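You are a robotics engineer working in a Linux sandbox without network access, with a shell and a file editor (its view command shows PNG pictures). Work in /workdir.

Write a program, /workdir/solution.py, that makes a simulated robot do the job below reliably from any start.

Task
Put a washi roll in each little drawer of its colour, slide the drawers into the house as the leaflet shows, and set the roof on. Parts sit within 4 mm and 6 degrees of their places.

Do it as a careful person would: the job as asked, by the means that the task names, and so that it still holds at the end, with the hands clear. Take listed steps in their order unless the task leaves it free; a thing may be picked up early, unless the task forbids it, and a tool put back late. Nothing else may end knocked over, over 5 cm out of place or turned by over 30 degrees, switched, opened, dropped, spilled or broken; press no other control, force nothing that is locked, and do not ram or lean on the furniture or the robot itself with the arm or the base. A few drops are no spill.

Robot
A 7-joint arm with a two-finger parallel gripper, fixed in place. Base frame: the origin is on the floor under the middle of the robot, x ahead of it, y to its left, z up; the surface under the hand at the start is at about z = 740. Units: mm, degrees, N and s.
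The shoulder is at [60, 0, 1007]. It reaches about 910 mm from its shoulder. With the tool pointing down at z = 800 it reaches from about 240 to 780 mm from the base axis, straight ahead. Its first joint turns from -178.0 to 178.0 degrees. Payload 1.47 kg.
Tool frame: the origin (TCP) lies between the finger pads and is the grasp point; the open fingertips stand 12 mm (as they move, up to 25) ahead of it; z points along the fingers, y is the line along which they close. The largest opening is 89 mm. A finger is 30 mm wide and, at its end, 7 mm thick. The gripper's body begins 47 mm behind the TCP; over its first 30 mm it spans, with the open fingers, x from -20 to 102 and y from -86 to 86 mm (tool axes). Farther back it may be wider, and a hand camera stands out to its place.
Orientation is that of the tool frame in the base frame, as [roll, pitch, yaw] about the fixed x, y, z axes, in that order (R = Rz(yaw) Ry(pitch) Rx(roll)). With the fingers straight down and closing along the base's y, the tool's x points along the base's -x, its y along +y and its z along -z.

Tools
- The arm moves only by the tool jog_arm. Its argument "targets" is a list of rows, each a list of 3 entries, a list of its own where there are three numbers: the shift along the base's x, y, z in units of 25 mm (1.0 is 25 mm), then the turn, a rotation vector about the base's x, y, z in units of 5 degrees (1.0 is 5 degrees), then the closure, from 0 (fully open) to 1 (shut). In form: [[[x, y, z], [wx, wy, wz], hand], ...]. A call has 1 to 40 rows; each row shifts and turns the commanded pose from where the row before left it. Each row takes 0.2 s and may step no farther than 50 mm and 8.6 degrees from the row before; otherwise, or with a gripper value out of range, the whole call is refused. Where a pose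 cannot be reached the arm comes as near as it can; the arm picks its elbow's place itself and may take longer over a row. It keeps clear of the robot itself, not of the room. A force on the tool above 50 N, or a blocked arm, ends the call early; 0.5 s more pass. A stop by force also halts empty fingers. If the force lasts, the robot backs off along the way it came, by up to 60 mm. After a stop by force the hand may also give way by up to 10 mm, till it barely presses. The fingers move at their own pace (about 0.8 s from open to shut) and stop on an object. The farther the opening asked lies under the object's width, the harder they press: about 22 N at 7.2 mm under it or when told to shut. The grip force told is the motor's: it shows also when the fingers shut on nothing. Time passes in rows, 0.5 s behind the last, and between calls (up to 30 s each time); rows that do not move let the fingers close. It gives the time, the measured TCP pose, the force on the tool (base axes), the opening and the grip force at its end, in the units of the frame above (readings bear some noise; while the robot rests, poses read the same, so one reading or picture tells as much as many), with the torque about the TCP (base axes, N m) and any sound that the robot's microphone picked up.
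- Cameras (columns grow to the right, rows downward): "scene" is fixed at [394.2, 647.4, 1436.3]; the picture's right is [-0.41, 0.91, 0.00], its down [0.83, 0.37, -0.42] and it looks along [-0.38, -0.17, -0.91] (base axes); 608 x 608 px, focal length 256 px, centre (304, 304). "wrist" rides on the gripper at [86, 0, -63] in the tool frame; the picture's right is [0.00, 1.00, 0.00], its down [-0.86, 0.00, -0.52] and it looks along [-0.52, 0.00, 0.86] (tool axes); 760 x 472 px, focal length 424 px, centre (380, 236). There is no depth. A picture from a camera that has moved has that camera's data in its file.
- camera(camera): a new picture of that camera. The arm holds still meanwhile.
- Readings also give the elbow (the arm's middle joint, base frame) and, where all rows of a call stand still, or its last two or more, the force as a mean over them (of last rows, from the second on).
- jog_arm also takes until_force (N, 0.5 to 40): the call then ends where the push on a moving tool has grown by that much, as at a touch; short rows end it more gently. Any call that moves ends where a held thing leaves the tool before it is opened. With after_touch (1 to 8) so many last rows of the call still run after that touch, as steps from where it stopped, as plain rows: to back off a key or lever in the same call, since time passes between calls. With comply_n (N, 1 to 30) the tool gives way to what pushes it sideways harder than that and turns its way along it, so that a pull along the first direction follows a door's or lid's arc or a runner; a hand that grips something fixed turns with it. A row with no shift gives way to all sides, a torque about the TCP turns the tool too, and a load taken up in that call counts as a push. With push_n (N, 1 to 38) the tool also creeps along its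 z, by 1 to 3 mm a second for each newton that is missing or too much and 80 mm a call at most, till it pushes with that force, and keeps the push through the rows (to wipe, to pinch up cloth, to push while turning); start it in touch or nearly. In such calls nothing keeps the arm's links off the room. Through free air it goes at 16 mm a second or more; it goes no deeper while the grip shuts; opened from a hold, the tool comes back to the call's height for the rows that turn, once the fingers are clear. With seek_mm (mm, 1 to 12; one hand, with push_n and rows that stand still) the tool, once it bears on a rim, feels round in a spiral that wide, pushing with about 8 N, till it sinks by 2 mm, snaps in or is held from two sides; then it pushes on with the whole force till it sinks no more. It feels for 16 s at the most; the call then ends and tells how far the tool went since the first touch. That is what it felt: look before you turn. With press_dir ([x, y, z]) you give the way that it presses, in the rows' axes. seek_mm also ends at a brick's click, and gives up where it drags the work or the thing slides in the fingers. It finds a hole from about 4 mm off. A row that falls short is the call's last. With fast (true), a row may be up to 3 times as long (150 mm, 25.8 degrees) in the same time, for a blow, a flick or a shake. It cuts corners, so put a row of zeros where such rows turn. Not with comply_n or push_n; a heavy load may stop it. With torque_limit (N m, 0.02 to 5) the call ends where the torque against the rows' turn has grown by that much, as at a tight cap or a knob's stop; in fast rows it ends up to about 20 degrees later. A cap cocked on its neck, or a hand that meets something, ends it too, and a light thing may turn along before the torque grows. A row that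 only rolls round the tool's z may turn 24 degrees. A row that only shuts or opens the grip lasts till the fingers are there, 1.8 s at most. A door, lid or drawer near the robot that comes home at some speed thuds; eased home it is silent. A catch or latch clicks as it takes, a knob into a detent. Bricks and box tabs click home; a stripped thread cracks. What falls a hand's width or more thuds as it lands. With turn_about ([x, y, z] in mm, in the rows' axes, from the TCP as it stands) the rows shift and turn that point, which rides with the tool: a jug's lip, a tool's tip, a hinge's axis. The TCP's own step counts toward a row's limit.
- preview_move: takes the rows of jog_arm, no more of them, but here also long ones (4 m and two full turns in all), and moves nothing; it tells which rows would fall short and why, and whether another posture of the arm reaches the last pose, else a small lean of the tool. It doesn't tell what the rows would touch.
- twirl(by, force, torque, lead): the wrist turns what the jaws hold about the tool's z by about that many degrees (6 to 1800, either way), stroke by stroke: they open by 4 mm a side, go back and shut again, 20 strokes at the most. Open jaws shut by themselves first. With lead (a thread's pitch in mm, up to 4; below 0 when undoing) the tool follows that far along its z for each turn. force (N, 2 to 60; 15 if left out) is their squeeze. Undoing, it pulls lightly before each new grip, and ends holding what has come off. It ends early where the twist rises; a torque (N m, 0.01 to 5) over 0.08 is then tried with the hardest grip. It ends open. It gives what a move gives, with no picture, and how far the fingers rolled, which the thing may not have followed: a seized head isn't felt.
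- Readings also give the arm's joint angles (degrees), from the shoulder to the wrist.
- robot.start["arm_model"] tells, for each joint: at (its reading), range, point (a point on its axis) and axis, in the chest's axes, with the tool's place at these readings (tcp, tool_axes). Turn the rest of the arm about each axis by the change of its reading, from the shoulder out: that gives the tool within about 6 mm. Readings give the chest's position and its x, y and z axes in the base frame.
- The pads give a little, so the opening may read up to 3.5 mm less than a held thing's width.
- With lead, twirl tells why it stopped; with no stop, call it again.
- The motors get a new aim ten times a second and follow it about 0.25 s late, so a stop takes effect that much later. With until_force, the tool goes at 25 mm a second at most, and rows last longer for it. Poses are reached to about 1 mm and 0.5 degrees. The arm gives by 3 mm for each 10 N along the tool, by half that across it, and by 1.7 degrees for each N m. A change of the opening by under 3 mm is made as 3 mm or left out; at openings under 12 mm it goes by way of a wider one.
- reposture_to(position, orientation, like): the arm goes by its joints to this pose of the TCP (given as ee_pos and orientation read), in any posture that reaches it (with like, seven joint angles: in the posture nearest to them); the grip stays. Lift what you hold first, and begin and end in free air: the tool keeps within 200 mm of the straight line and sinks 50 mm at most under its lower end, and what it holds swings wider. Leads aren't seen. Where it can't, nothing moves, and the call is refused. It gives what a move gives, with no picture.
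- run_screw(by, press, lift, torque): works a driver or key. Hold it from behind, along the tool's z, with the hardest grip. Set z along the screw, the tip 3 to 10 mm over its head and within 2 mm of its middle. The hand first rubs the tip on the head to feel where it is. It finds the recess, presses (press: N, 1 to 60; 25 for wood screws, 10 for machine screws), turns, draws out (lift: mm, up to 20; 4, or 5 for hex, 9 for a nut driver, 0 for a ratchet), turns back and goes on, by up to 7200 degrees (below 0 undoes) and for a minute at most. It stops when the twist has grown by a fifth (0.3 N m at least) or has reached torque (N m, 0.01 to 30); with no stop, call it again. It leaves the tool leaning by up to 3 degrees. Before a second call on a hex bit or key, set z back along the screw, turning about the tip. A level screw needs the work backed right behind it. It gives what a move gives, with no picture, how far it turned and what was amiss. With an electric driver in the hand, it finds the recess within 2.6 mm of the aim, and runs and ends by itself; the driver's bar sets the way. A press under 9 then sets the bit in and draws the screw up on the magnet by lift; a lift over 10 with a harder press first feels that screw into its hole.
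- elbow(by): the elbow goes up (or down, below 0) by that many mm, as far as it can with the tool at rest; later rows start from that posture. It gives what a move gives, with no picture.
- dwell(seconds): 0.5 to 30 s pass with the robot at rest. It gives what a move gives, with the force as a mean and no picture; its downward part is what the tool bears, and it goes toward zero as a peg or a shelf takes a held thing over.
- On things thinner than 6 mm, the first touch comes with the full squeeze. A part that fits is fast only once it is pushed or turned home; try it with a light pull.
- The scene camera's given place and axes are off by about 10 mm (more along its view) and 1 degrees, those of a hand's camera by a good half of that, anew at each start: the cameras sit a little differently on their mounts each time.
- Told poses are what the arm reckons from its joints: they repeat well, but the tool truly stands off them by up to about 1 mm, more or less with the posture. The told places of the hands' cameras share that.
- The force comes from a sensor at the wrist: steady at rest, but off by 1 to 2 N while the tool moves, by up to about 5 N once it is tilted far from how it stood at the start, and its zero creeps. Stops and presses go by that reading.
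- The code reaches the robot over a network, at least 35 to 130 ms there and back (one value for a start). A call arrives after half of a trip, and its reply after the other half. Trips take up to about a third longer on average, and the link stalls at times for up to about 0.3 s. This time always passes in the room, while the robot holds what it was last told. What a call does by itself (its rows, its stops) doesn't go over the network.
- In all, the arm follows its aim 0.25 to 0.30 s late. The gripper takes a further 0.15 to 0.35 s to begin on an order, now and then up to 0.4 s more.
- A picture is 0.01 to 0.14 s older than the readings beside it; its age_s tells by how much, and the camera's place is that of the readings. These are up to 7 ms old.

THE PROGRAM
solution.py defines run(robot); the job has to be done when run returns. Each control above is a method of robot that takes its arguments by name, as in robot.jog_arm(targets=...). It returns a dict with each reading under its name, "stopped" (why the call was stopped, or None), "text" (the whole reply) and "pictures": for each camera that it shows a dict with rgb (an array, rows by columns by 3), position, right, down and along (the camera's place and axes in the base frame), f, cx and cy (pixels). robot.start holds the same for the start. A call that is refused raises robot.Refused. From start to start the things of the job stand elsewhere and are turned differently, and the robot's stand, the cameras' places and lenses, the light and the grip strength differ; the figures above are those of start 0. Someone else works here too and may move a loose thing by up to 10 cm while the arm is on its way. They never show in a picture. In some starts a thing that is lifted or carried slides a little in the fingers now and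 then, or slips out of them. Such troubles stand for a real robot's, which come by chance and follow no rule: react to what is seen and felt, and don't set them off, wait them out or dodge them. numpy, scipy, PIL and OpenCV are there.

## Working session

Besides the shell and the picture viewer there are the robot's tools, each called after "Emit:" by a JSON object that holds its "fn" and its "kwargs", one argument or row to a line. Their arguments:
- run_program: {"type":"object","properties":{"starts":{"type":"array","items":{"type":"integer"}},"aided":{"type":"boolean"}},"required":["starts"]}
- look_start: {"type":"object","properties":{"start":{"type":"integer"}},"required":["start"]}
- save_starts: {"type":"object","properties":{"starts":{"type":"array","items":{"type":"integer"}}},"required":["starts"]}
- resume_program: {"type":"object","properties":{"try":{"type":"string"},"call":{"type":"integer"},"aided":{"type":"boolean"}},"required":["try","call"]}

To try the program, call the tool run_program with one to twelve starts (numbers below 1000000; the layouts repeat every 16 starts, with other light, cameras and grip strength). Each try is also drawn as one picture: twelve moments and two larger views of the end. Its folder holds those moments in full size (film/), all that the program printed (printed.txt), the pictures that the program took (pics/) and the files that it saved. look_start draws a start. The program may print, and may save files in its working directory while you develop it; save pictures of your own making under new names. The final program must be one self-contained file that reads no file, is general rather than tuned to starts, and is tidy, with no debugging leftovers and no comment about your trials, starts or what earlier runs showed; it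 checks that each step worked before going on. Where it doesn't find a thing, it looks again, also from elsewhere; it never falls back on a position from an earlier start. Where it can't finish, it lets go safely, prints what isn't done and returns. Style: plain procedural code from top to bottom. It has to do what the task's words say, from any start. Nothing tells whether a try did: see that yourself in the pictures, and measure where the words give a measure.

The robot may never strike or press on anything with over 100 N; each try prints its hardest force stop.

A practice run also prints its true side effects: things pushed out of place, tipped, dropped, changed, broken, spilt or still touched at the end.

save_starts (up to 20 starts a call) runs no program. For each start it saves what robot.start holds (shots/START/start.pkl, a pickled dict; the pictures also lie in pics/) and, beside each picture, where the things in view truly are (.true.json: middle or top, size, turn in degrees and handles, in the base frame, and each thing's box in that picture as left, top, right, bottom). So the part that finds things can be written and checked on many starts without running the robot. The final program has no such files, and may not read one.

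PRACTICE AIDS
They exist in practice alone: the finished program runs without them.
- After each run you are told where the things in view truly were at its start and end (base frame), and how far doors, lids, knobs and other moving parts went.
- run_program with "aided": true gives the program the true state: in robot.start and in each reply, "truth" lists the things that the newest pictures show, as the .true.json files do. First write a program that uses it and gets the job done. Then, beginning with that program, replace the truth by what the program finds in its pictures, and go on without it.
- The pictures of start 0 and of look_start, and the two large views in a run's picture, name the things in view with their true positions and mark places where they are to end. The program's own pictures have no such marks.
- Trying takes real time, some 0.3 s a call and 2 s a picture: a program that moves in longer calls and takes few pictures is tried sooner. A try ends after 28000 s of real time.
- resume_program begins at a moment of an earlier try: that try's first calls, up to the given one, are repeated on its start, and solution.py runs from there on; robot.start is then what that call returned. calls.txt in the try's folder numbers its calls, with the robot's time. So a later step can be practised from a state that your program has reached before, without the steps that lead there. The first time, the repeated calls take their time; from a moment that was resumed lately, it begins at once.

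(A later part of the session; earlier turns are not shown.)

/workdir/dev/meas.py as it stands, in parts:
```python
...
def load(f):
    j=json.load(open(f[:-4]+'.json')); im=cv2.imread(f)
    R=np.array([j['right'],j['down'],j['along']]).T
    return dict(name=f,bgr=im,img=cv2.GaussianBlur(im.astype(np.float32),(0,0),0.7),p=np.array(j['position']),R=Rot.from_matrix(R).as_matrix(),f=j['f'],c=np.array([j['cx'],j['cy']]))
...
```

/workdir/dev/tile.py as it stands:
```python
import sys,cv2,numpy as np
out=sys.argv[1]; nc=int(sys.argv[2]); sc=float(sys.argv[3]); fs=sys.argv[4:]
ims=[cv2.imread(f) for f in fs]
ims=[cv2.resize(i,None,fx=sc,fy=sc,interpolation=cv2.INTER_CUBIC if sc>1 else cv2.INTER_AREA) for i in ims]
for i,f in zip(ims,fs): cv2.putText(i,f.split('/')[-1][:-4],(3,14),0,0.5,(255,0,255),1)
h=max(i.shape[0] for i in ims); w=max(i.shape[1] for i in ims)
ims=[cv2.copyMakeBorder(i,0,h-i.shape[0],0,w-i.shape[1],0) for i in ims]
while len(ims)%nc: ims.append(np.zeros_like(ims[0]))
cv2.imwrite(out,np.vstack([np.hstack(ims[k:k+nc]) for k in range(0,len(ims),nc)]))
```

Emit:
{"fn": "run_program", "kwargs": {
  "starts": [0,4],
  "aided": true
}}

```text
start 0: the program ran to its end; ended at 85 s after 59 calls; force stops 0; side effects: none; picture: runs/006_start0/film.png
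truly, at the start (base frame, mm): drawer house middle [172.0, 600.0, 789.0], turned -29.0 degrees; teal matchbox tray middle [-209.0, 467.0, 757.0], turned 111.0 degrees; teal washi roll middle [477.0, 493.0, 753.0], turned 105.0 degrees; yellow matchbox tray middle [-4.0, 496.0, 757.0], turned 176.0 degrees; yellow washi roll middle [432.0, 406.0, 751.0], turned 91.0 degrees; pink matchbox tray middle [-96.0, 646.0, 757.0], turned -1.0 degrees; pink washi roll middle [530.0, 625.0, 753.0], turned -95.0 degrees; yellow matchbox tray middle [-248.0, 543.0, 757.0], turned 79.0 degrees; yellow washi roll middle [368.0, 595.0, 753.0], turned 124.0 degrees; pink matchbox tray middle [-176.0, 647.0, 757.0], turned -1.0 degrees; pink washi roll middle [563.0, 441.0, 753.0], turned -111.0 degrees; teal matchbox tray middle [-118.0, 448.0, 757.0], turned -83.0 degrees; teal washi roll middle [539.0, 492.0, 753.0], turned -170.0 degrees; pink matchbox tray middle [-98.0, 551.0, 757.0], turned -1.0 degrees; pink washi roll middle [495.0, 403.0, 751.0], turned -106.0 degrees; teal matchbox tray middle [-16.0, 403.0, 757.0], turned 107.0 degrees
truly, at the end (base frame, mm): drawer house middle [172.0, 600.0, 789.0], turned -29.0 degrees; teal matchbox tray middle [-209.0, 467.0, 757.0], turned 111.0 degrees; teal washi roll middle [477.0, 493.0, 753.0], turned 105.0 degrees; yellow matchbox tray middle [-4.0, 496.0, 757.0], turned 176.0 degrees; yellow washi roll middle [432.0, 406.0, 751.0], turned 91.0 degrees; pink matchbox tray middle [-96.0, 646.0, 757.0], turned -1.0 degrees; pink washi roll middle [530.0, 625.0, 753.0], turned -95.0 degrees; yellow matchbox tray middle [-248.0, 543.0, 757.0], turned 79.0 degrees; yellow washi roll middle [368.0, 595.0, 753.0], turned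 124.0 degrees; pink matchbox tray middle [-176.0, 647.0, 757.0], turned -1.0 degrees; pink washi roll middle [563.0, 441.0, 753.0], turned -111.0 degrees; teal matchbox tray middle [-118.0, 448.0, 757.0], turned -83.0 degrees; teal washi roll middle [539.0, 492.0, 753.0], turned -170.0 degrees; pink matchbox tray middle [-98.0, 551.0, 757.0], turned -1.0 degrees; pink washi roll middle [495.0, 403.0, 751.0], turned -106.0 degrees; teal matchbox tray middle [-16.0, 403.0, 757.0], turned 107.0 degrees
SHORT None ["joints allow a turn about the tool's z of: [120.0, -190.0]"]
move [ -59.7  339.5 1071.7] err [-222.    52.7   -9.8] [ 7.   4.  21.9] [169.9, -20.3, -37.5, 133.9, -27.4, 25.0, 19.5] F [-0.1, 0.5, 0.4] t 16.2
  SHORT None ["joints allow a turn about the tool's z of: [120.0, -190.0]"]
move [ 156.7  346.8 1071.7] err [-438.3   45.4   -9.7] [ 8.1  1.9 56.9] [169.9, -20.3, -37.5, 133.9, -27.4, 25.0, 19.5] F [0.0, 0.5, 0.4] t 17.1
  SHORT None ["joints allow a turn about the tool's z of: [120.0, -190.0]"]
move [ 338.1  228.6 1071.7] err [-619.7  163.6   -9.7] [ 8.9 -0.7 91.8] [169.9, -20.3, -37.5, 133.9, -27.4, 25.0, 19.5] F [0.0, 0.5, 0.4] t 17.9
move [194.1 537.2 919.7] err [ 1.2 -1.2  0.8] [-0.   0.1  0.2] [117.7, 15.5, -47.5, 114.7, 29.0, 46.1, 124.0] F [0.2, 0.2, 0.1] t 25.4
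move [157.6 602.7 936. ] err [1.7 0.5 2.1] [0.  0.1 0.1] [114.9, 36.3, -38.1, 81.1, 1.7, 70.0, 92.3] F [0.1, 0.4, -0.1] t 28.4
move [201.  633.9 929.4] err [ 1.  -0.3  1.7] [0.1 0.2 0.4] [85.6, 44.9, -16.6, 58.4, 13.9, 82.7, 21.1] F [0.0, 0.4, -0.1] t 31.3
move [184.7 563.9 931.4] err [ 0.3 -0.2  2.3] [ 0.  -0.4  0.1] [78.4, 9.1, -4.2, 120.3, 35.9, 30.1, -63.4] F [0.0, 0.4, -0.1] t 34.3
move [106.6 612.2 919.7] err [ 0.9 -0.4  3.5] [0.  0.1 0.2] [94.3, 32.6, -4.9, 79.9, -12.8, 70.9, -74.8] F [0.3, 0.0, -0.2] t 37.8
move [165.9 592.9 936.5] err [-0.1 -1.4  2.3] [-0.1 -0.1  0.2] [72.6, 35.7, 8.2, 70.9, 0.1, 82.4, -150.0] F [0.2, -0.1, 0.6] t 40.6
move [-190.7  474.   895.7] err [ 0.3 -2.3  2. ] [-0.2 -0.1  0. ] [109.3, 15.9, 5.6, 109.1, 10.3, 55.0, 87.7] F [0.3, 0.4, 0.1] t 48.1
move [ -2.6 515.5 895.7] err [-1.  -2.1  2.9] [-0.3 -0.1  0.1] [91.7, 20.5, 5.4, 100.3, -0.1, 69.4, 10.8] F [0.0, 0.5, -0.1] t 52.7
move [-96.3 626.4 895.7] err [-1.1 -2.2  2.5] [ 0.1 -0.2  0.1] [78.3, 34.8, 34.3, 89.1, -27.5, 54.0, -148.1] F [0.4, 0.6, -0.1] t 60.0
move [-228.8  539.3  895.7] err [-1.1 -2.9  2.4] [-0.3  0.2  0.2] [110.0, 26.2, 6.9, 95.4, 6.5, 52.8, 123.3] F [1.1, 0.4, 0.1] t 69.6
move [432. 406. 890.] err [ 0.  -2.   1.5] [-0.1  0.2  0.2] [54.9, 19.5, -8.5, 104.7, 3.5, 56.2, -2.7] F [0.5, -0.2, -0.1] t 75.6
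move [495. 403. 890.] err [-0.2 -1.7  1.5] [-0.1  0.1 -0. ] [52.2, 27.8, -11.6, 92.8, 6.2, 60.2, -4.0] F [0.3, 0.7, 0.2] t 78.7
move [477. 493. 892.] err [ 0.5 -2.   1.4] [-0.1  0.1 -0.1] [54.3, 38.7, -6.9, 74.6, 4.7, 67.1, -2.7] F [0.2, 0.2, 0.3] t 82.7
move [477. 493. 897.] err [-0.4 -2.9  0.9] [-0.1  0.1 -0.1] [53.9, 38.2, -6.3, 74.6, 4.2, 67.6, -2.4] F [0.1, -0.1, -0.3] t 84.7

start 4: the program ran to its end; ended at 84 s after 60 calls; force stops 0; side effects: none; picture: runs/006_start4/film.png
truly, at the start (base frame, mm): drawer house middle [473.0, -233.0, 789.0], turned 36.0 degrees; teal matchbox tray middle [250.0, 111.0, 757.0], turned -66.0 degrees; teal washi roll middle [337.0, -341.0, 751.0], turned -161.0 degrees; yellow matchbox tray middle [405.0, -29.0, 757.0], turned -77.0 degrees; yellow washi roll middle [289.0, -640.0, 751.0], turned 152.0 degrees; pink matchbox tray middle [495.0, 70.0, 757.0], turned -89.0 degrees; pink washi roll middle [305.0, -577.0, 753.0], turned 53.0 degrees; yellow matchbox tray middle [266.0, 224.0, 757.0], turned 70.0 degrees; yellow washi roll middle [440.0, -588.0, 753.0], turned 102.0 degrees; pink matchbox tray middle [495.0, 150.0, 757.0], turned -89.0 degrees; pink washi roll middle [418.0, -637.0, 753.0], turned 158.0 degrees; teal matchbox tray middle [520.0, 213.0, 757.0], turned -87.0 degrees; teal washi roll middle [424.0, -490.0, 753.0], turned -80.0 degrees; pink matchbox tray middle [375.0, 50.0, 757.0], turned -24.0 degrees; pink washi roll middle [357.0, -524.0, 753.0], turned -148.0 degrees; teal matchbox tray middle [504.0, -33.0, 757.0], turned -7.0 degrees
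truly, at the end (base frame, mm): drawer house middle [473.0, -233.0, 789.0], turned 36.0 degrees; teal matchbox tray middle [250.0, 111.0, 757.0], turned -66.0 degrees; teal washi roll middle [337.0, -341.0, 751.0], turned -161.0 degrees; yellow matchbox tray middle [405.0, -29.0, 757.0], turned -77.0 degrees; yellow washi roll middle [289.0, -640.0, 751.0], turned 152.0 degrees; pink washi roll middle [305.0, -577.0, 753.0], turned 53.0 degrees; yellow matchbox tray middle [266.0, 224.0, 757.0], turned 70.0 degrees; yellow washi roll middle [440.0, -588.0, 753.0], turned 102.0 degrees; pink washi roll middle [418.0, -637.0, 753.0], turned 158.0 degrees; teal washi roll middle [424.0, -490.0, 753.0], turned -80.0 degrees; pink matchbox tray middle [375.0, 50.0, 757.0], turned -24.0 degrees; pink washi roll middle [357.0, -524.0, 753.0], turned -148.0 degrees; teal washi roll middle [305.0, -509.0, 753.0], turned -92.0 degrees; yellow matchbox tray middle [398.0, 175.0, 757.0], turned 87.0 degrees; yellow washi roll middle [356.0, -611.0, 753.0], turned 18.0 degrees; card roof middle [536.0, -443.0, 772.0], turned 105.0 degrees
.3, 37.5, 129.8, 18.7, 21.5, -13.4] F [0.7, 0.0, 0.0] t 11.9
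move [ 352.8  209.4 1071.7] err [ 0.5  0.4 -0.1] [0.1 0.1 0. ] [3.6, -53.0, 23.7, 148.9, 31.7, 53.4, -24.8] F [0.1, 0.1, 0.1] t 13.8
move [ 420.     3.6 1071.7] err [ 0.1 -0.5 -0.1] [ 0.  -0.1  0. ] [-18.3, -49.9, 14.6, 150.0, 19.2, 48.9, -15.1] F [0.1, 0.1, 0.3] t 15.8
move [ 356.9 -203.6 1071.7] err [ 0.6 -0.1  0.8] [ 0.1 -0.  -0. ] [-21.8, -48.8, -9.9, 150.0, -12.8, 47.8, 10.0] F [-0.2, 0.2, 0.0] t 17.9
move [ 186.5 -337.1 1071.7] err [ 0.  -0.4  0.2] [-0.  -0.2  0.2] [-22.0, -59.7, -32.5, 147.3, -44.7, 61.7, 34.9] F [-0.8, 0.0, 0.2] t 19.7
move [ 406.5 -233.7  919.7] err [ 0.4  1.1 -0.2] [-0.   0.3  0.2] [-22.0, -14.4, -15.0, 143.7, 8.3, 38.8, 136.3] F [-0.1, 0.5, 0.1] t 24.4
move [ 480.2 -220.2  936. ] err [0.2 0.  0.7] [0.  0.2 0.4] [-12.3, 5.3, -7.1, 116.8, -21.5, 63.4, 110.4] F [-0.3, 0.0, -0.2] t 27.4
move [ 506.8 -290.3  919.7] err [-0.2  0.7  0.5] [ 0.2 -0.5 -0.1] [-29.9, 25.3, -7.3, 89.7, 9.4, 79.1, 19.7] F [0.2, 0.1, -0.2] t 30.5
move [ 434.7 -233.4  931.4] err [-1.2  1.3 -0.1] [ 0.2 -0.2  0.3] [-17.1, -16.7, -19.0, 148.6, 29.9, 25.8, -61.9] F [0.3, 0.4, 0.2] t 33.9
move [ 505.7 -175.   919.7] err [-0.2  1.4  0.4] [0.1 0.  0.2] [-7.8, 7.1, -7.6, 116.6, -15.4, 61.0, -68.1] F [-0.3, 0.0, 0.0] t 37.4
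move [ 468.3 -225.   936.5] err [-0.6  2.2  0.1] [-0.1  0.  -0.1] [-19.2, 7.6, -12.2, 111.7, 6.5, 69.8, -154.7] F [0.0, 0.4, 0.0] t 40.5
move [232.1 103.  895.7] err [-1.1  1.9  0. ] [-0.  -0.2  0.2] [45.6, -75.7, -14.1, 178.4, -18.0, 67.8, -157.7] F [-0.2, -0.1, 0.1] t 44.5
move [385.9 -33.4 895.7] err [1.1 2.  0.3] [-0.   0.1  0.3] [-3.2, -29.6, -4.2, 159.5, 2.0, 40.7, 158.3] F [-0.2, -0.1, 0.0] t 57.2
move [475.4  69.7 895.7] err [1.2 1.7 0.4] [-0.   0.1 -0. ] [-44.3, -16.2, 54.4, 142.3, 18.7, 38.8, 175.4] F [0.0, -0.1, -0.1] t 60.7
move [284.4 217.3 895.7] err [-0.1  2.3 -0.4] [ 0.1 -0.1  0.2] [0.3, -26.4, 37.1, 148.7, 27.0, 61.9, 38.7] F [-0.1, 0.0, -0.1] t 67.3
move [ 337. -341.  890.] err [-0.2  3.8 -0.4] [ 0.  -0.2  0.3] [-39.5, -0.6, -11.2, 131.2, 0.1, 49.3, -0.2] F [-0.3, 0.0, 0.0] t 73.8
move [ 289. -640.  890.] err [-0.4  2.4 -0.2] [ 0.1 -0.3  0.1] [-61.8, 48.4, -15.4, 60.0, 12.3, 73.1, -5.7] F [-0.3, 0.1, 0.2] t 78.9
move [ 305. -577.  892.] err [-0.5  2.6  0.2] [ 0.1 -0.2  0.2] [-55.2, 34.8, -15.9, 82.2, 10.2, 64.4, -6.1] F [-0.1, 0.1, 0.3] t 82.0
move [ 305. -577.  897.] err [0.1 2.8 0. ] [ 0.2 -0.1  0.2] [-55.1, 34.7, -16.1, 81.7, 10.2, 65.2, -6.0] F [-0.2, 0.2, 0.2] t 84.1
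```

```bash
cd /workdir; ls runs; cut -c1-400 runs/*6_start0/printed.txt | head -2;  grep -a -A1 SHORT runs/*_start[04]/printed.txt | cut -c1-250 | tail; P=$(ls -d runs/*_start4)/pics;  python3 dev/tile.py dev/t.png 4 0.55 $(ls $P/*wrist.png | sed -n 2,21p)
```

```text
002_start1
003_start0
004_start1
005_start9
006_start0
006_start4
{'stopped': None, 'text': 'would fall short: row 2 (row 2: the arm is stretched; short by 328.0 mm and 0.0 degrees; no clear posture reaches the last pose from here)', 'would fall short': 'row 2 (row 2: the arm is stretched; short by 328.0 mm and 0.0 degrees; no clear posture reaches the last pose from here)', 'truth': [{'name': 'drawer house', 'centre': [172.0, 600.0, 789.0], 'size': [138.0, 53.0
{'stopped': None, 'text': 'every row is in reach', 'every row is in reach': '', 'truth': [{'name': 'drawer house', 'centre': [172.0, 600.0, 789.0], 'size': [138.0, 53.0, 98.0], 'yaw': -29.0, 'tilt': 0, 'foot_top_z': [740.0, 838.0]}, {'name': 'teal matchbox tray', 'centre': [-209.0, 467.0, 757.0], 'size': [42.0, 61.0, 22.0], 'yaw': 111.0, 'tilt': 0, 'foot_top_z': [746.0, 768.0]}, {'name': 'teal was
runs/006_start0/printed.txt:  SHORT None ["joints allow a turn about the tool's z of: [0.0, -190.0]"]
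runs/006_start0/printed.txt-move [-311.2  406.1 1061.4] err [22.2  8.8 -1. ] [ 0.1 -0.1 -2.7] [174.6, -16.4, -43.3, 130.9, -27.6, 22.9, 20.5] F [-0.1, 0.6, 0.2] t 14.4
runs/006_start0/printed.txt:  SHORT None ["joints allow a turn about the tool's z of: [120.0, -190.0]"]
runs/006_start0/printed.txt-move [-232.8  209.4 1071.7] err [-48.7 182.7  -9.6] [  5.5   5.8 -12.8] [170.0, -20.3, -37.5, 133.9, -27.4, 25.1, 19.3] F [-0.2, 0.9, 0.3] t 15.3
runs/006_start0/printed.txt:  SHORT None ["joints allow a turn about the tool's z of: [120.0, -190.0]"]
runs/006_start0/printed.txt-move [ -59.7  339.5 1071.7] err [-222.    52.7   -9.8] [ 7.   4.  21.9] [169.9, -20.3, -37.5, 133.9, -27.4, 25.0, 19.5] F [-0.1, 0.5, 0.4] t 16.2
runs/006_start0/printed.txt:  SHORT None ["joints allow a turn about the tool's z of: [120.0, -190.0]"]
runs/006_start0/printed.txt-move [ 156.7  346.8 1071.7] err [-438.3   45.4   -9.7] [ 8.1  1.9 56.9] [169.9, -20.3, -37.5, 133.9, -27.4, 25.0, 19.5] F [0.0, 0.5, 0.4] t 17.1
runs/006_start0/printed.txt:  SHORT None ["joints allow a turn about the tool's z of: [120.0, -190.0]"]
runs/006_start0/printed.txt-move [ 338.1  228.6 1071.7] err [-619.7  163.6   -9.7] [ 8.9 -0.7 91.8] [169.9, -20.3, -37.5, 133.9, -27.4, 25.0, 19.5] F [0.0, 0.5, 0.4] t 17.9
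```

View /workdir/dev/t.png

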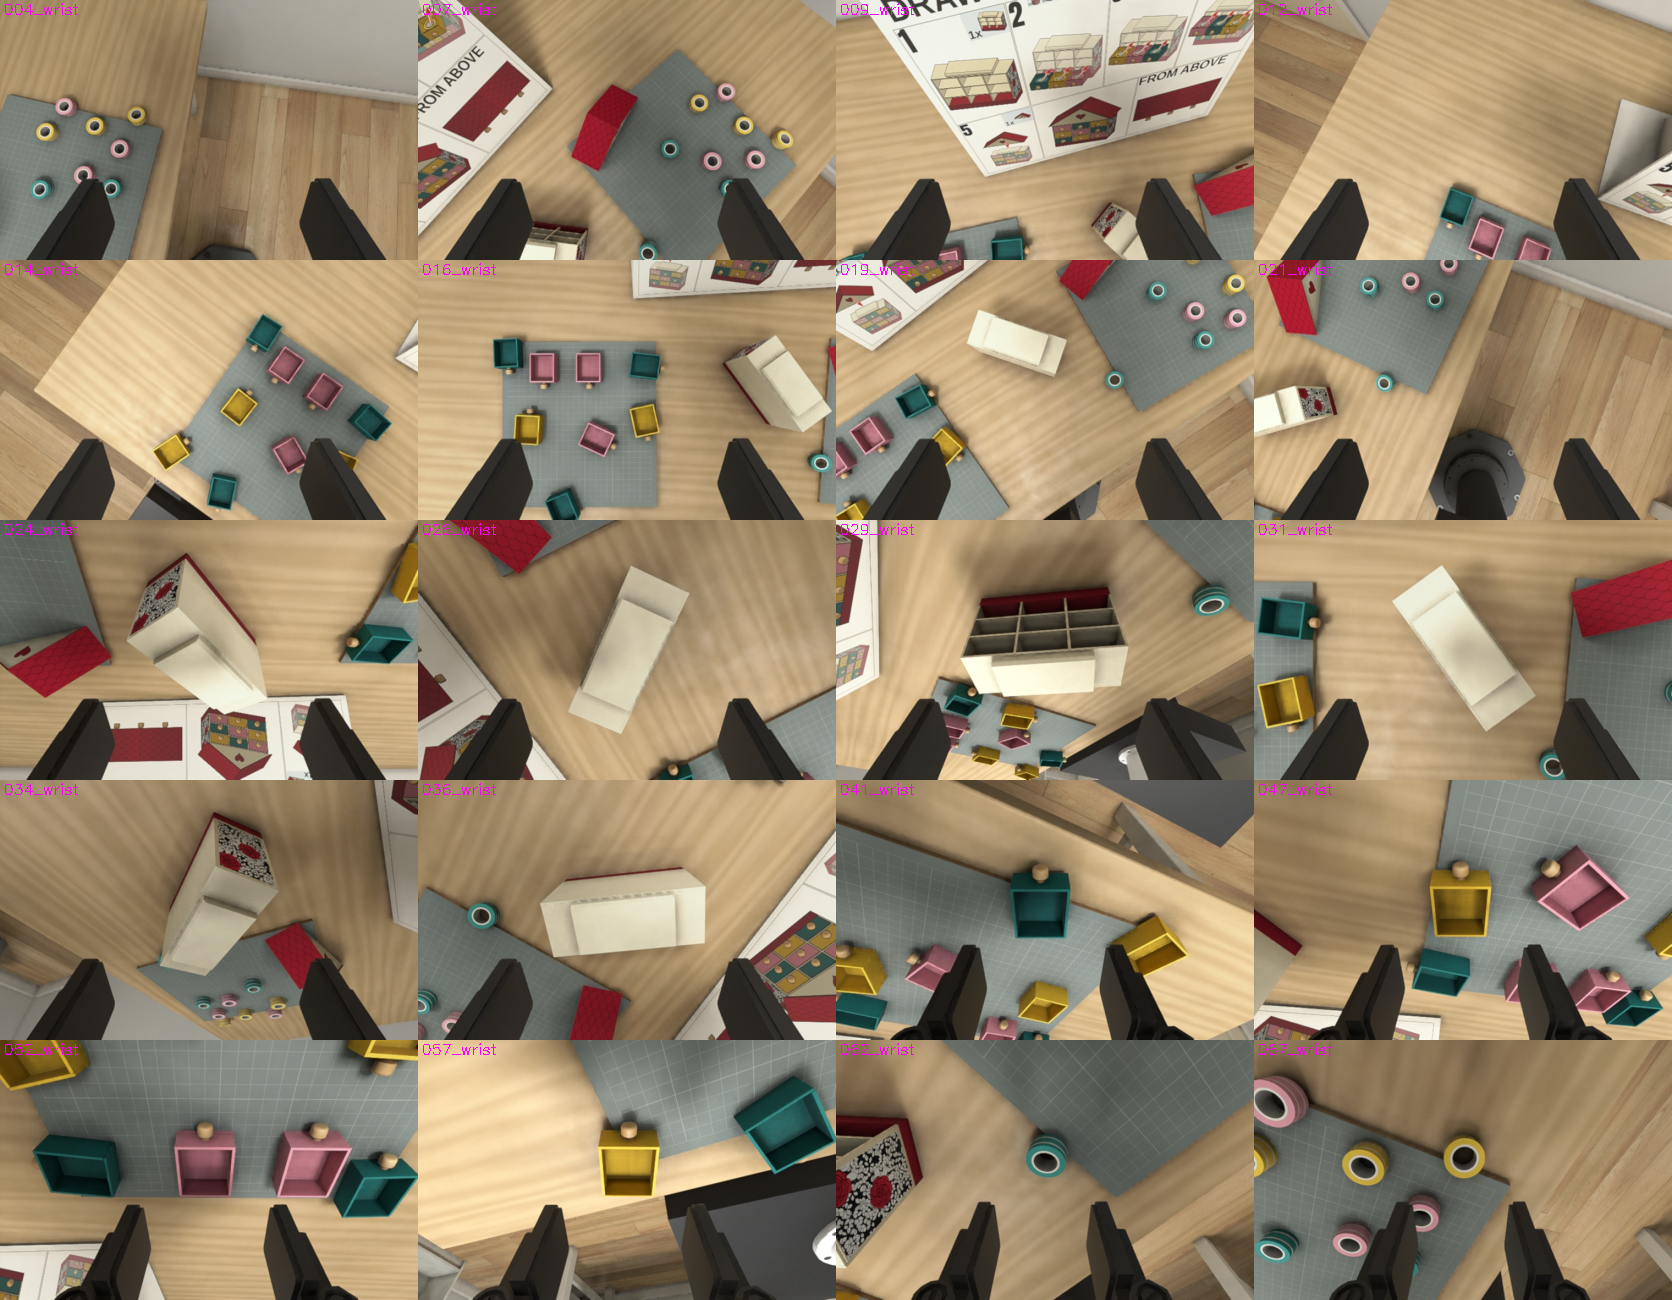

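```bash
cd /workdir && cat > dev/m5.py <<'E'
import pickle,numpy as np
def ray(i,u):
    p=pickle.load(open(f'shots/{i}/start.pkl','rb'))['pictures']['scene']
    d=p['along']+p['right']*(u[0]-304)/p['f']+p['down']*(u[1]-304)/p['f']; return p['position'],d
for i,u,b in((0,(235,217),(162,232)),(10,(393,893-608),(340,855-608)),(6,(397,890-608),(346,845-608)),(4,(47,322),(130,318)),(12,(336,214),(259,212))):
    for w in (u,b):
        o,d=ray(i,w); print(i,(o+d*(745-o[2])/d[2]).round(),end=' ')
    print()
# mast top: intersect rays with the vertical plane through the foot
for i,u in((0,(168,0)),(10,(608,650-608)),(6,(560,0)),(12,(378,0))):
    o,d=ray(i,u); print(i,[(o+d*(z-o[2])/d[2]).round() for z in (1100,1200,1300,1400)])
E
python3 dev/m5.py; sed -n 3,9p runs/006_start0/printed.txt | cut -c1-200;  P=runs/006_start0/film; ls $P; python3 dev/tile.py dev/t.png 3 0.8 $(ls $P/* | sed -n 2,4p)
```

```text
0 [-106.  153.  745.] 0 [ 55. -39. 745.] 
10 [-105.  183.  745.] 10 [ 50.  18. 745.] 
6 [-113.  170.  745.] 6 [ 52.  14. 745.] 
4 [-110.  149.  745.] 4 [ 49.  -5. 745.] 
12 [-80. 190. 745.] 12 [ 71.  14. 745.] 
0 [array([-549., -260., 1100.]), array([-268.,   10., 1200.]), array([  12.,  280., 1300.]), array([ 292.,  549., 1400.])]
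10 [array([-718., -358., 1100.]), array([-439., -104., 1200.]), array([-160.,  149., 1300.]), array([ 119.,  403., 1400.])]
6 [array([ -861., -1747.,  1100.]), array([-346., -400., 1200.]), array([ 169.,  948., 1300.]), array([ 684., 2295., 1400.])]
12 [array([-339.,   43., 1100.]), array([-120.,  178., 1200.]), array([  98.,  313., 1300.]), array([ 317.,  448., 1400.])]
move [ 548.3  253.4 1061.4] err [ 1.  -1.2 -1. ] [0.1 0.3 0.3] [42.8, -10.9, -15.4, 130.3, -6.0, 20.4, 4.0] F [0.3, 0.4, 0.2] t 5.7
move [ 314.7  487.7 1061.4] err [-0.1 -0.9 -0.9] [-0.3 -0.1 -0.2] [60.7, -10.7, 1.7, 130.5, -0.1, 20.3, 0.3] F [-0.3, 0.2, 0.3] t 8.1
move [ -11.1  545.6 1061.4] err [-0.3 -1.5 -1.5] [-0.1 -0.2 -0.1] [82.6, -11.1, 14.7, 130.7, 6.5, 20.2, -4.7] F [0.1, 0.5, 0.4] t 10.6
  SHORT None ["joints allow a turn about the tool's z of: [0.0, -190.0]"]
move [-311.2  406.1 1061.4] err [22.2  8.8 -1. ] [ 0.1 -0.1 -2.7] [174.6, -16.4, -43.3, 130.9, -27.6, 22.9, 20.5] F [-0.1, 0.6, 0.2] t 14.4
  SHORT None ["joints allow a turn about the tool's z of: [120.0, -190.0]"]
move [-232.8  209.4 1071.7] err [-48.7 182.7  -9.6] [  5.5   5.8 -12.8] [170.0, -20.3, -37.5, 133.9, -27.4, 25.1, 19.3] F [-0.2, 0.9, 0.3] t 15.3
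00_0s.png
01_6s.png
02_14s.png
03_25s.png
04_31s.png
05_38s.png
06_54s.png
07_60s.png
08_70s.png
09_76s.png
10_81s.png
11_85s.png
```

View /workdir/dev/t.png

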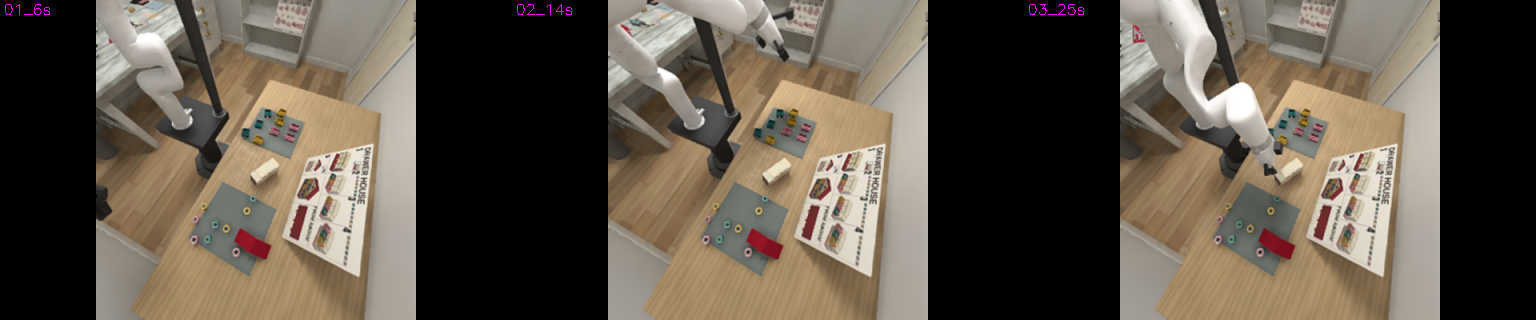

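```bash
cd /workdir; ls; ls dev runs; cat dev/base.py; cat solution.py
```

```text
dev
pics
runs
shots
solution.py
start0
dev:
base.py
he1.pkl
he9.pkl
lay.py
m1.py
m2.py
m3.py
m4.py
m5.py
m_scene0.png
m_scene1.png
m_scene2.png
m_scene3.png
m_wrist0.png
m_wrist1.png
meas.py
mont.py
o_002_wrist.png
o_004_wrist.png
o_006_wrist.png
o_009_wrist.png
o_011_wrist.png
o_013_wrist.png
o_014_wrist.png
o_016_wrist.png
o_018_wrist.png
o_020_wrist.png
o_024_wrist.png
o_026_wrist.png
o_029_wrist.png
o_031_wrist.png
o_034_wrist.png
t.png
t2.png
tile.py
x1.pkl

runs:
002_start1
003_start0
004_start1
005_start9
006_start0
006_start4
import numpy as np, cv2, time, pickle, os, sys
from scipy.spatial.transform import Rotation as Rot
FLIP=np.diag([1.,-1,-1])
def pose_of(r):
    return np.array(r['ee_pos'],float), Rot.from_euler('xyz', r['orientation'], degrees=True).as_matrix()
def Rz(a): return Rot.from_euler('z',a,degrees=True).as_matrix()
def down(yaw, tilt=0.0):
    return Rz(yaw)@FLIP@Rot.from_euler('y',tilt,degrees=True).as_matrix()
def wrap(a): return (a+180)%360-180
def az(p): return np.degrees(np.arctan2(p[1],p[0]-60))
def split(R):
    q=Rot.from_matrix(R@FLIP).as_quat(); yaw=np.degrees(2*np.arctan2(q[2],q[3]))
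    return yaw,Rot.from_matrix(FLIP@Rz(-yaw)@R).as_rotvec(degrees=True)
class Arm:
    def __init__(s,robot):
        s.r=robot; s.last=robot.start; s.p,s.R=pose_of(robot.start); s.g=0.0
    def move(s,p,R=None,g=None,step=40,side=0,hold=0,quiet=False,**kw):
        p=np.array(p,float); R=s.R if R is None else R
        if g is not None: s.g=g
        y0,a0=split(s.R); y1,a1=split(R); j=s.last['joint angles']
        r0=wrap(az(s.p)-y0); r0+=360*round((j[6]-r0)/360); r1=wrap(az(p)-y1)
        if abs(r1)>165: r1+=360*round(((side*180 or r0)-r1)/360) if (side or abs(r0)>90) else 0
        y0=az(s.p)-r0; y1=az(s.p)+wrap(az(p)-az(s.p))-r1
        n=int(max(1,np.ceil(np.linalg.norm(p-s.p)/step),np.ceil((abs(y1-y0)+np.linalg.norm(a1-a0))/8)))
        rows=[]; Q=s.R
        for k in range(1,n+1):
            u=k/n; N=Rz(y0+(y1-y0)*u)@FLIP@Rot.from_rotvec(a0+(a1-a0)*u,degrees=True).as_matrix()
            rows.append([list((p-s.p)/n/25),list(Rot.from_matrix(N@Q.T).as_rotvec(degrees=True)/5),s.g]); Q=N
        rows+=[[[0,0,0],[0,0,0],s.g]]*hold
        for i in range(0,len(rows),40):
            s.last=s.r.jog_arm(targets=rows[i:i+40],**kw)
        s.p,s.R=p,R
        q,Q=pose_of(s.last); e=Rot.from_matrix(Q@R.T).as_rotvec(degrees=True)
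        if np.linalg.norm(q-p)>5 or np.linalg.norm(e)>3 or s.last['stopped']: s.p,s.R=q,Q; print('  SHORT',s.last['stopped'],[l for l in s.last['text'].split('\n')[10:] if 'chest' not in l])
        if not quiet: print('move',np.round(p,1),'err',np.round(q-p,1),np.round(e,1),s.last['joint angles'],'F',s.last['force'],'t',s.last['clock'])
        return s.last
    def look_at(s,target,yaw,dist,tilt=0):
        R=down(yaw,tilt)
        along=R@np.array([-0.5176,0,0.8555])
        cam=np.array(target,float)-along*dist
        return s.move(cam-R@np.array([86,0,-63]),R)
import numpy as np, cv2, time, pickle, os, sys
from scipy.spatial.transform import Rotation as Rot
FLIP=np.diag([1.,-1,-1])
def pose_of(r):
    return np.array(r['ee_pos'],float), Rot.from_euler('xyz', r['orientation'], degrees=True).as_matrix()
def Rz(a): return Rot.from_euler('z',a,degrees=True).as_matrix()
def down(yaw, tilt=0.0):
    return Rz(yaw)@FLIP@Rot.from_euler('y',tilt,degrees=True).as_matrix()
def wrap(a): return (a+180)%360-180
def az(p): return np.degrees(np.arctan2(p[1],p[0]-60))
def split(R):
    q=Rot.from_matrix(R@FLIP).as_quat(); yaw=np.degrees(2*np.arctan2(q[2],q[3]))
    return yaw,Rot.from_matrix(FLIP@Rz(-yaw)@R).as_rotvec(degrees=True)
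class Arm:
    def __init__(s,robot):
        s.r=robot; s.last=robot.start; s.p,s.R=pose_of(robot.start); s.g=0.0
    def move(s,p,R=None,g=None,step=40,side=0,hold=0,quiet=False,**kw):
        p=np.array(p,float); R=s.R if R is None else R
        if g is not None: s.g=g
        y0,a0=split(s.R); y1,a1=split(R); j=s.last['joint angles']
        r0=wrap(az(s.p)-y0); r0+=360*round((j[6]-r0)/360); r1=wrap(az(p)-y1)
        if abs(r1)>165: r1+=360*round(((side*180 or r0)-r1)/360) if (side or abs(r0)>90) else 0
        y0=az(s.p)-r0; y1=az(s.p)+wrap(az(p)-az(s.p))-r1
        n=int(max(1,np.ceil(np.linalg.norm(p-s.p)/step),np.ceil((abs(y1-y0)+np.linalg.norm(a1-a0))/8)))
        rows=[]; Q=s.R
        for k in range(1,n+1):
            u=k/n; N=Rz(y0+(y1-y0)*u)@FLIP@Rot.from_rotvec(a0+(a1-a0)*u,degrees=True).as_matrix()
            rows.append([list((p-s.p)/n/25),list(Rot.from_matrix(N@Q.T).as_rotvec(degrees=True)/5),s.g]); Q=N
        rows+=[[[0,0,0],[0,0,0],s.g]]*hold
        for i in range(0,len(rows),40):
            s.last=s.r.jog_arm(targets=rows[i:i+40],**kw)
        s.p,s.R=p,R
        q,Q=pose_of(s.last); e=Rot.from_matrix(Q@R.T).as_rotvec(degrees=True)
        if np.linalg.norm(q-p)>5 or np.linalg.norm(e)>3 or s.last['stopped']: s.p,s.R=q,Q; print('  SHORT',s.last['stopped'],[l for l in s.last['text'].split('\n')[10:] if 'chest' not in l])
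        if not quiet: print('move',np.round(p,1),'err',np.round(q-p,1),np.round(e,1),s.last['joint angles'],'F',s.last['force'],'t',s.last['clock'])
        return s.last
    def look_at(s,target,yaw,dist,tilt=0):
        R=down(yaw,tilt)
        along=R@np.array([-0.5176,0,0.8555])
        cam=np.array(target,float)-along*dist
        return s.move(cam-R@np.array([86,0,-63]),R)
S=np.array([60,0,1007.])
def stretch(p,R):
    z=R[:,2]; F=p-247*z-S; u=F-(F@z)*z; return np.linalg.norm(F-76*u/np.linalg.norm(u))
def run(robot):
    a=Arm(robot); T=robot.start['truth']; H=np.array(T[0]['centre']); ah=az(H); log=[]
    def cam_pose(target,yaw,dist,tilt):
        R=down(yaw,tilt); return np.array(target,float)-R@np.array([-0.5176,0,0.8555])*dist-R@np.array([86,0,-63]),R
    def shot(tag):
        r=robot.camera(camera='wrist'); log.append(dict(tag=tag,pic=r['pictures']['wrist'],tool=pose_of(a.last),opening=a.last['opening'],truth=r['truth']))
    pol=lambda r,t,z:np.array([60+r*np.cos(np.radians(t)),r*np.sin(np.radians(t)),z])
    rr=robot.preview_move(targets=[[[0,0,-2],[0,0,0],0],[list(pol(500,ah,0)/25),[0,0,0],0]]); print(rr)
    rr=robot.preview_move(targets=[[[0,0,-2],[0,0,0],0]]); print(rr)
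    for r,ts in((640,(-52,-17,18,53)),(400,(65,30,-5,-40))):
        for t in ts:
            a.move(*cam_pose(pol(r,ah+t,750),ah+t,420,40 if r>500 else 31)); shot('survey')
    for rho,t in((150,-15),(90,20),(30,-15),(-30,30),(-90,-15),(-150,10)):
        for tilt in range(t,40,5):
            p,R=cam_pose(H+[0,0,10],ah-rho,230,tilt)
            if stretch(p,R)<625: a.move(p,R); shot('calib'); break
    dr=sorted([t for t in T if 'tray' in t['name']],key=lambda t:-t['tilt'])[:4]; ro=sorted([t for t in T if 'roll' in t['name']],key=lambda t:-t['tilt'])[:3]
    for t in dr+ro:
        c=np.array(t['centre']); yaw=t['yaw']-90 if 'tray' in t['name'] else az(c)
        for tilt in ([-10,0,10,-20] if 'tray' in t['name'] else [0,10,20,30]):
            R=down(yaw,tilt); p=c+[0,0,72]-R[:,2]*22+(R[:,0]*[16,16,0] if 'tray' in t['name'] else 0)
            if stretch(p+[0,0,45],R)<628:
                a.move(np.r_[a.p[:2],max(a.p[2],895)],quiet=True); a.move(p+[0,0,45],R,g=0.35 if 'tray' in t['name'] else 0.5); a.move(p,quiet=True); shot(t['name']); break
    a.move(a.p+[0,0,50])
    for l in log: l['pic']['rgb']=cv2.imencode('.png',l['pic']['rgb'])[1]
    pickle.dump(log,open('log.pkl','wb'))
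```

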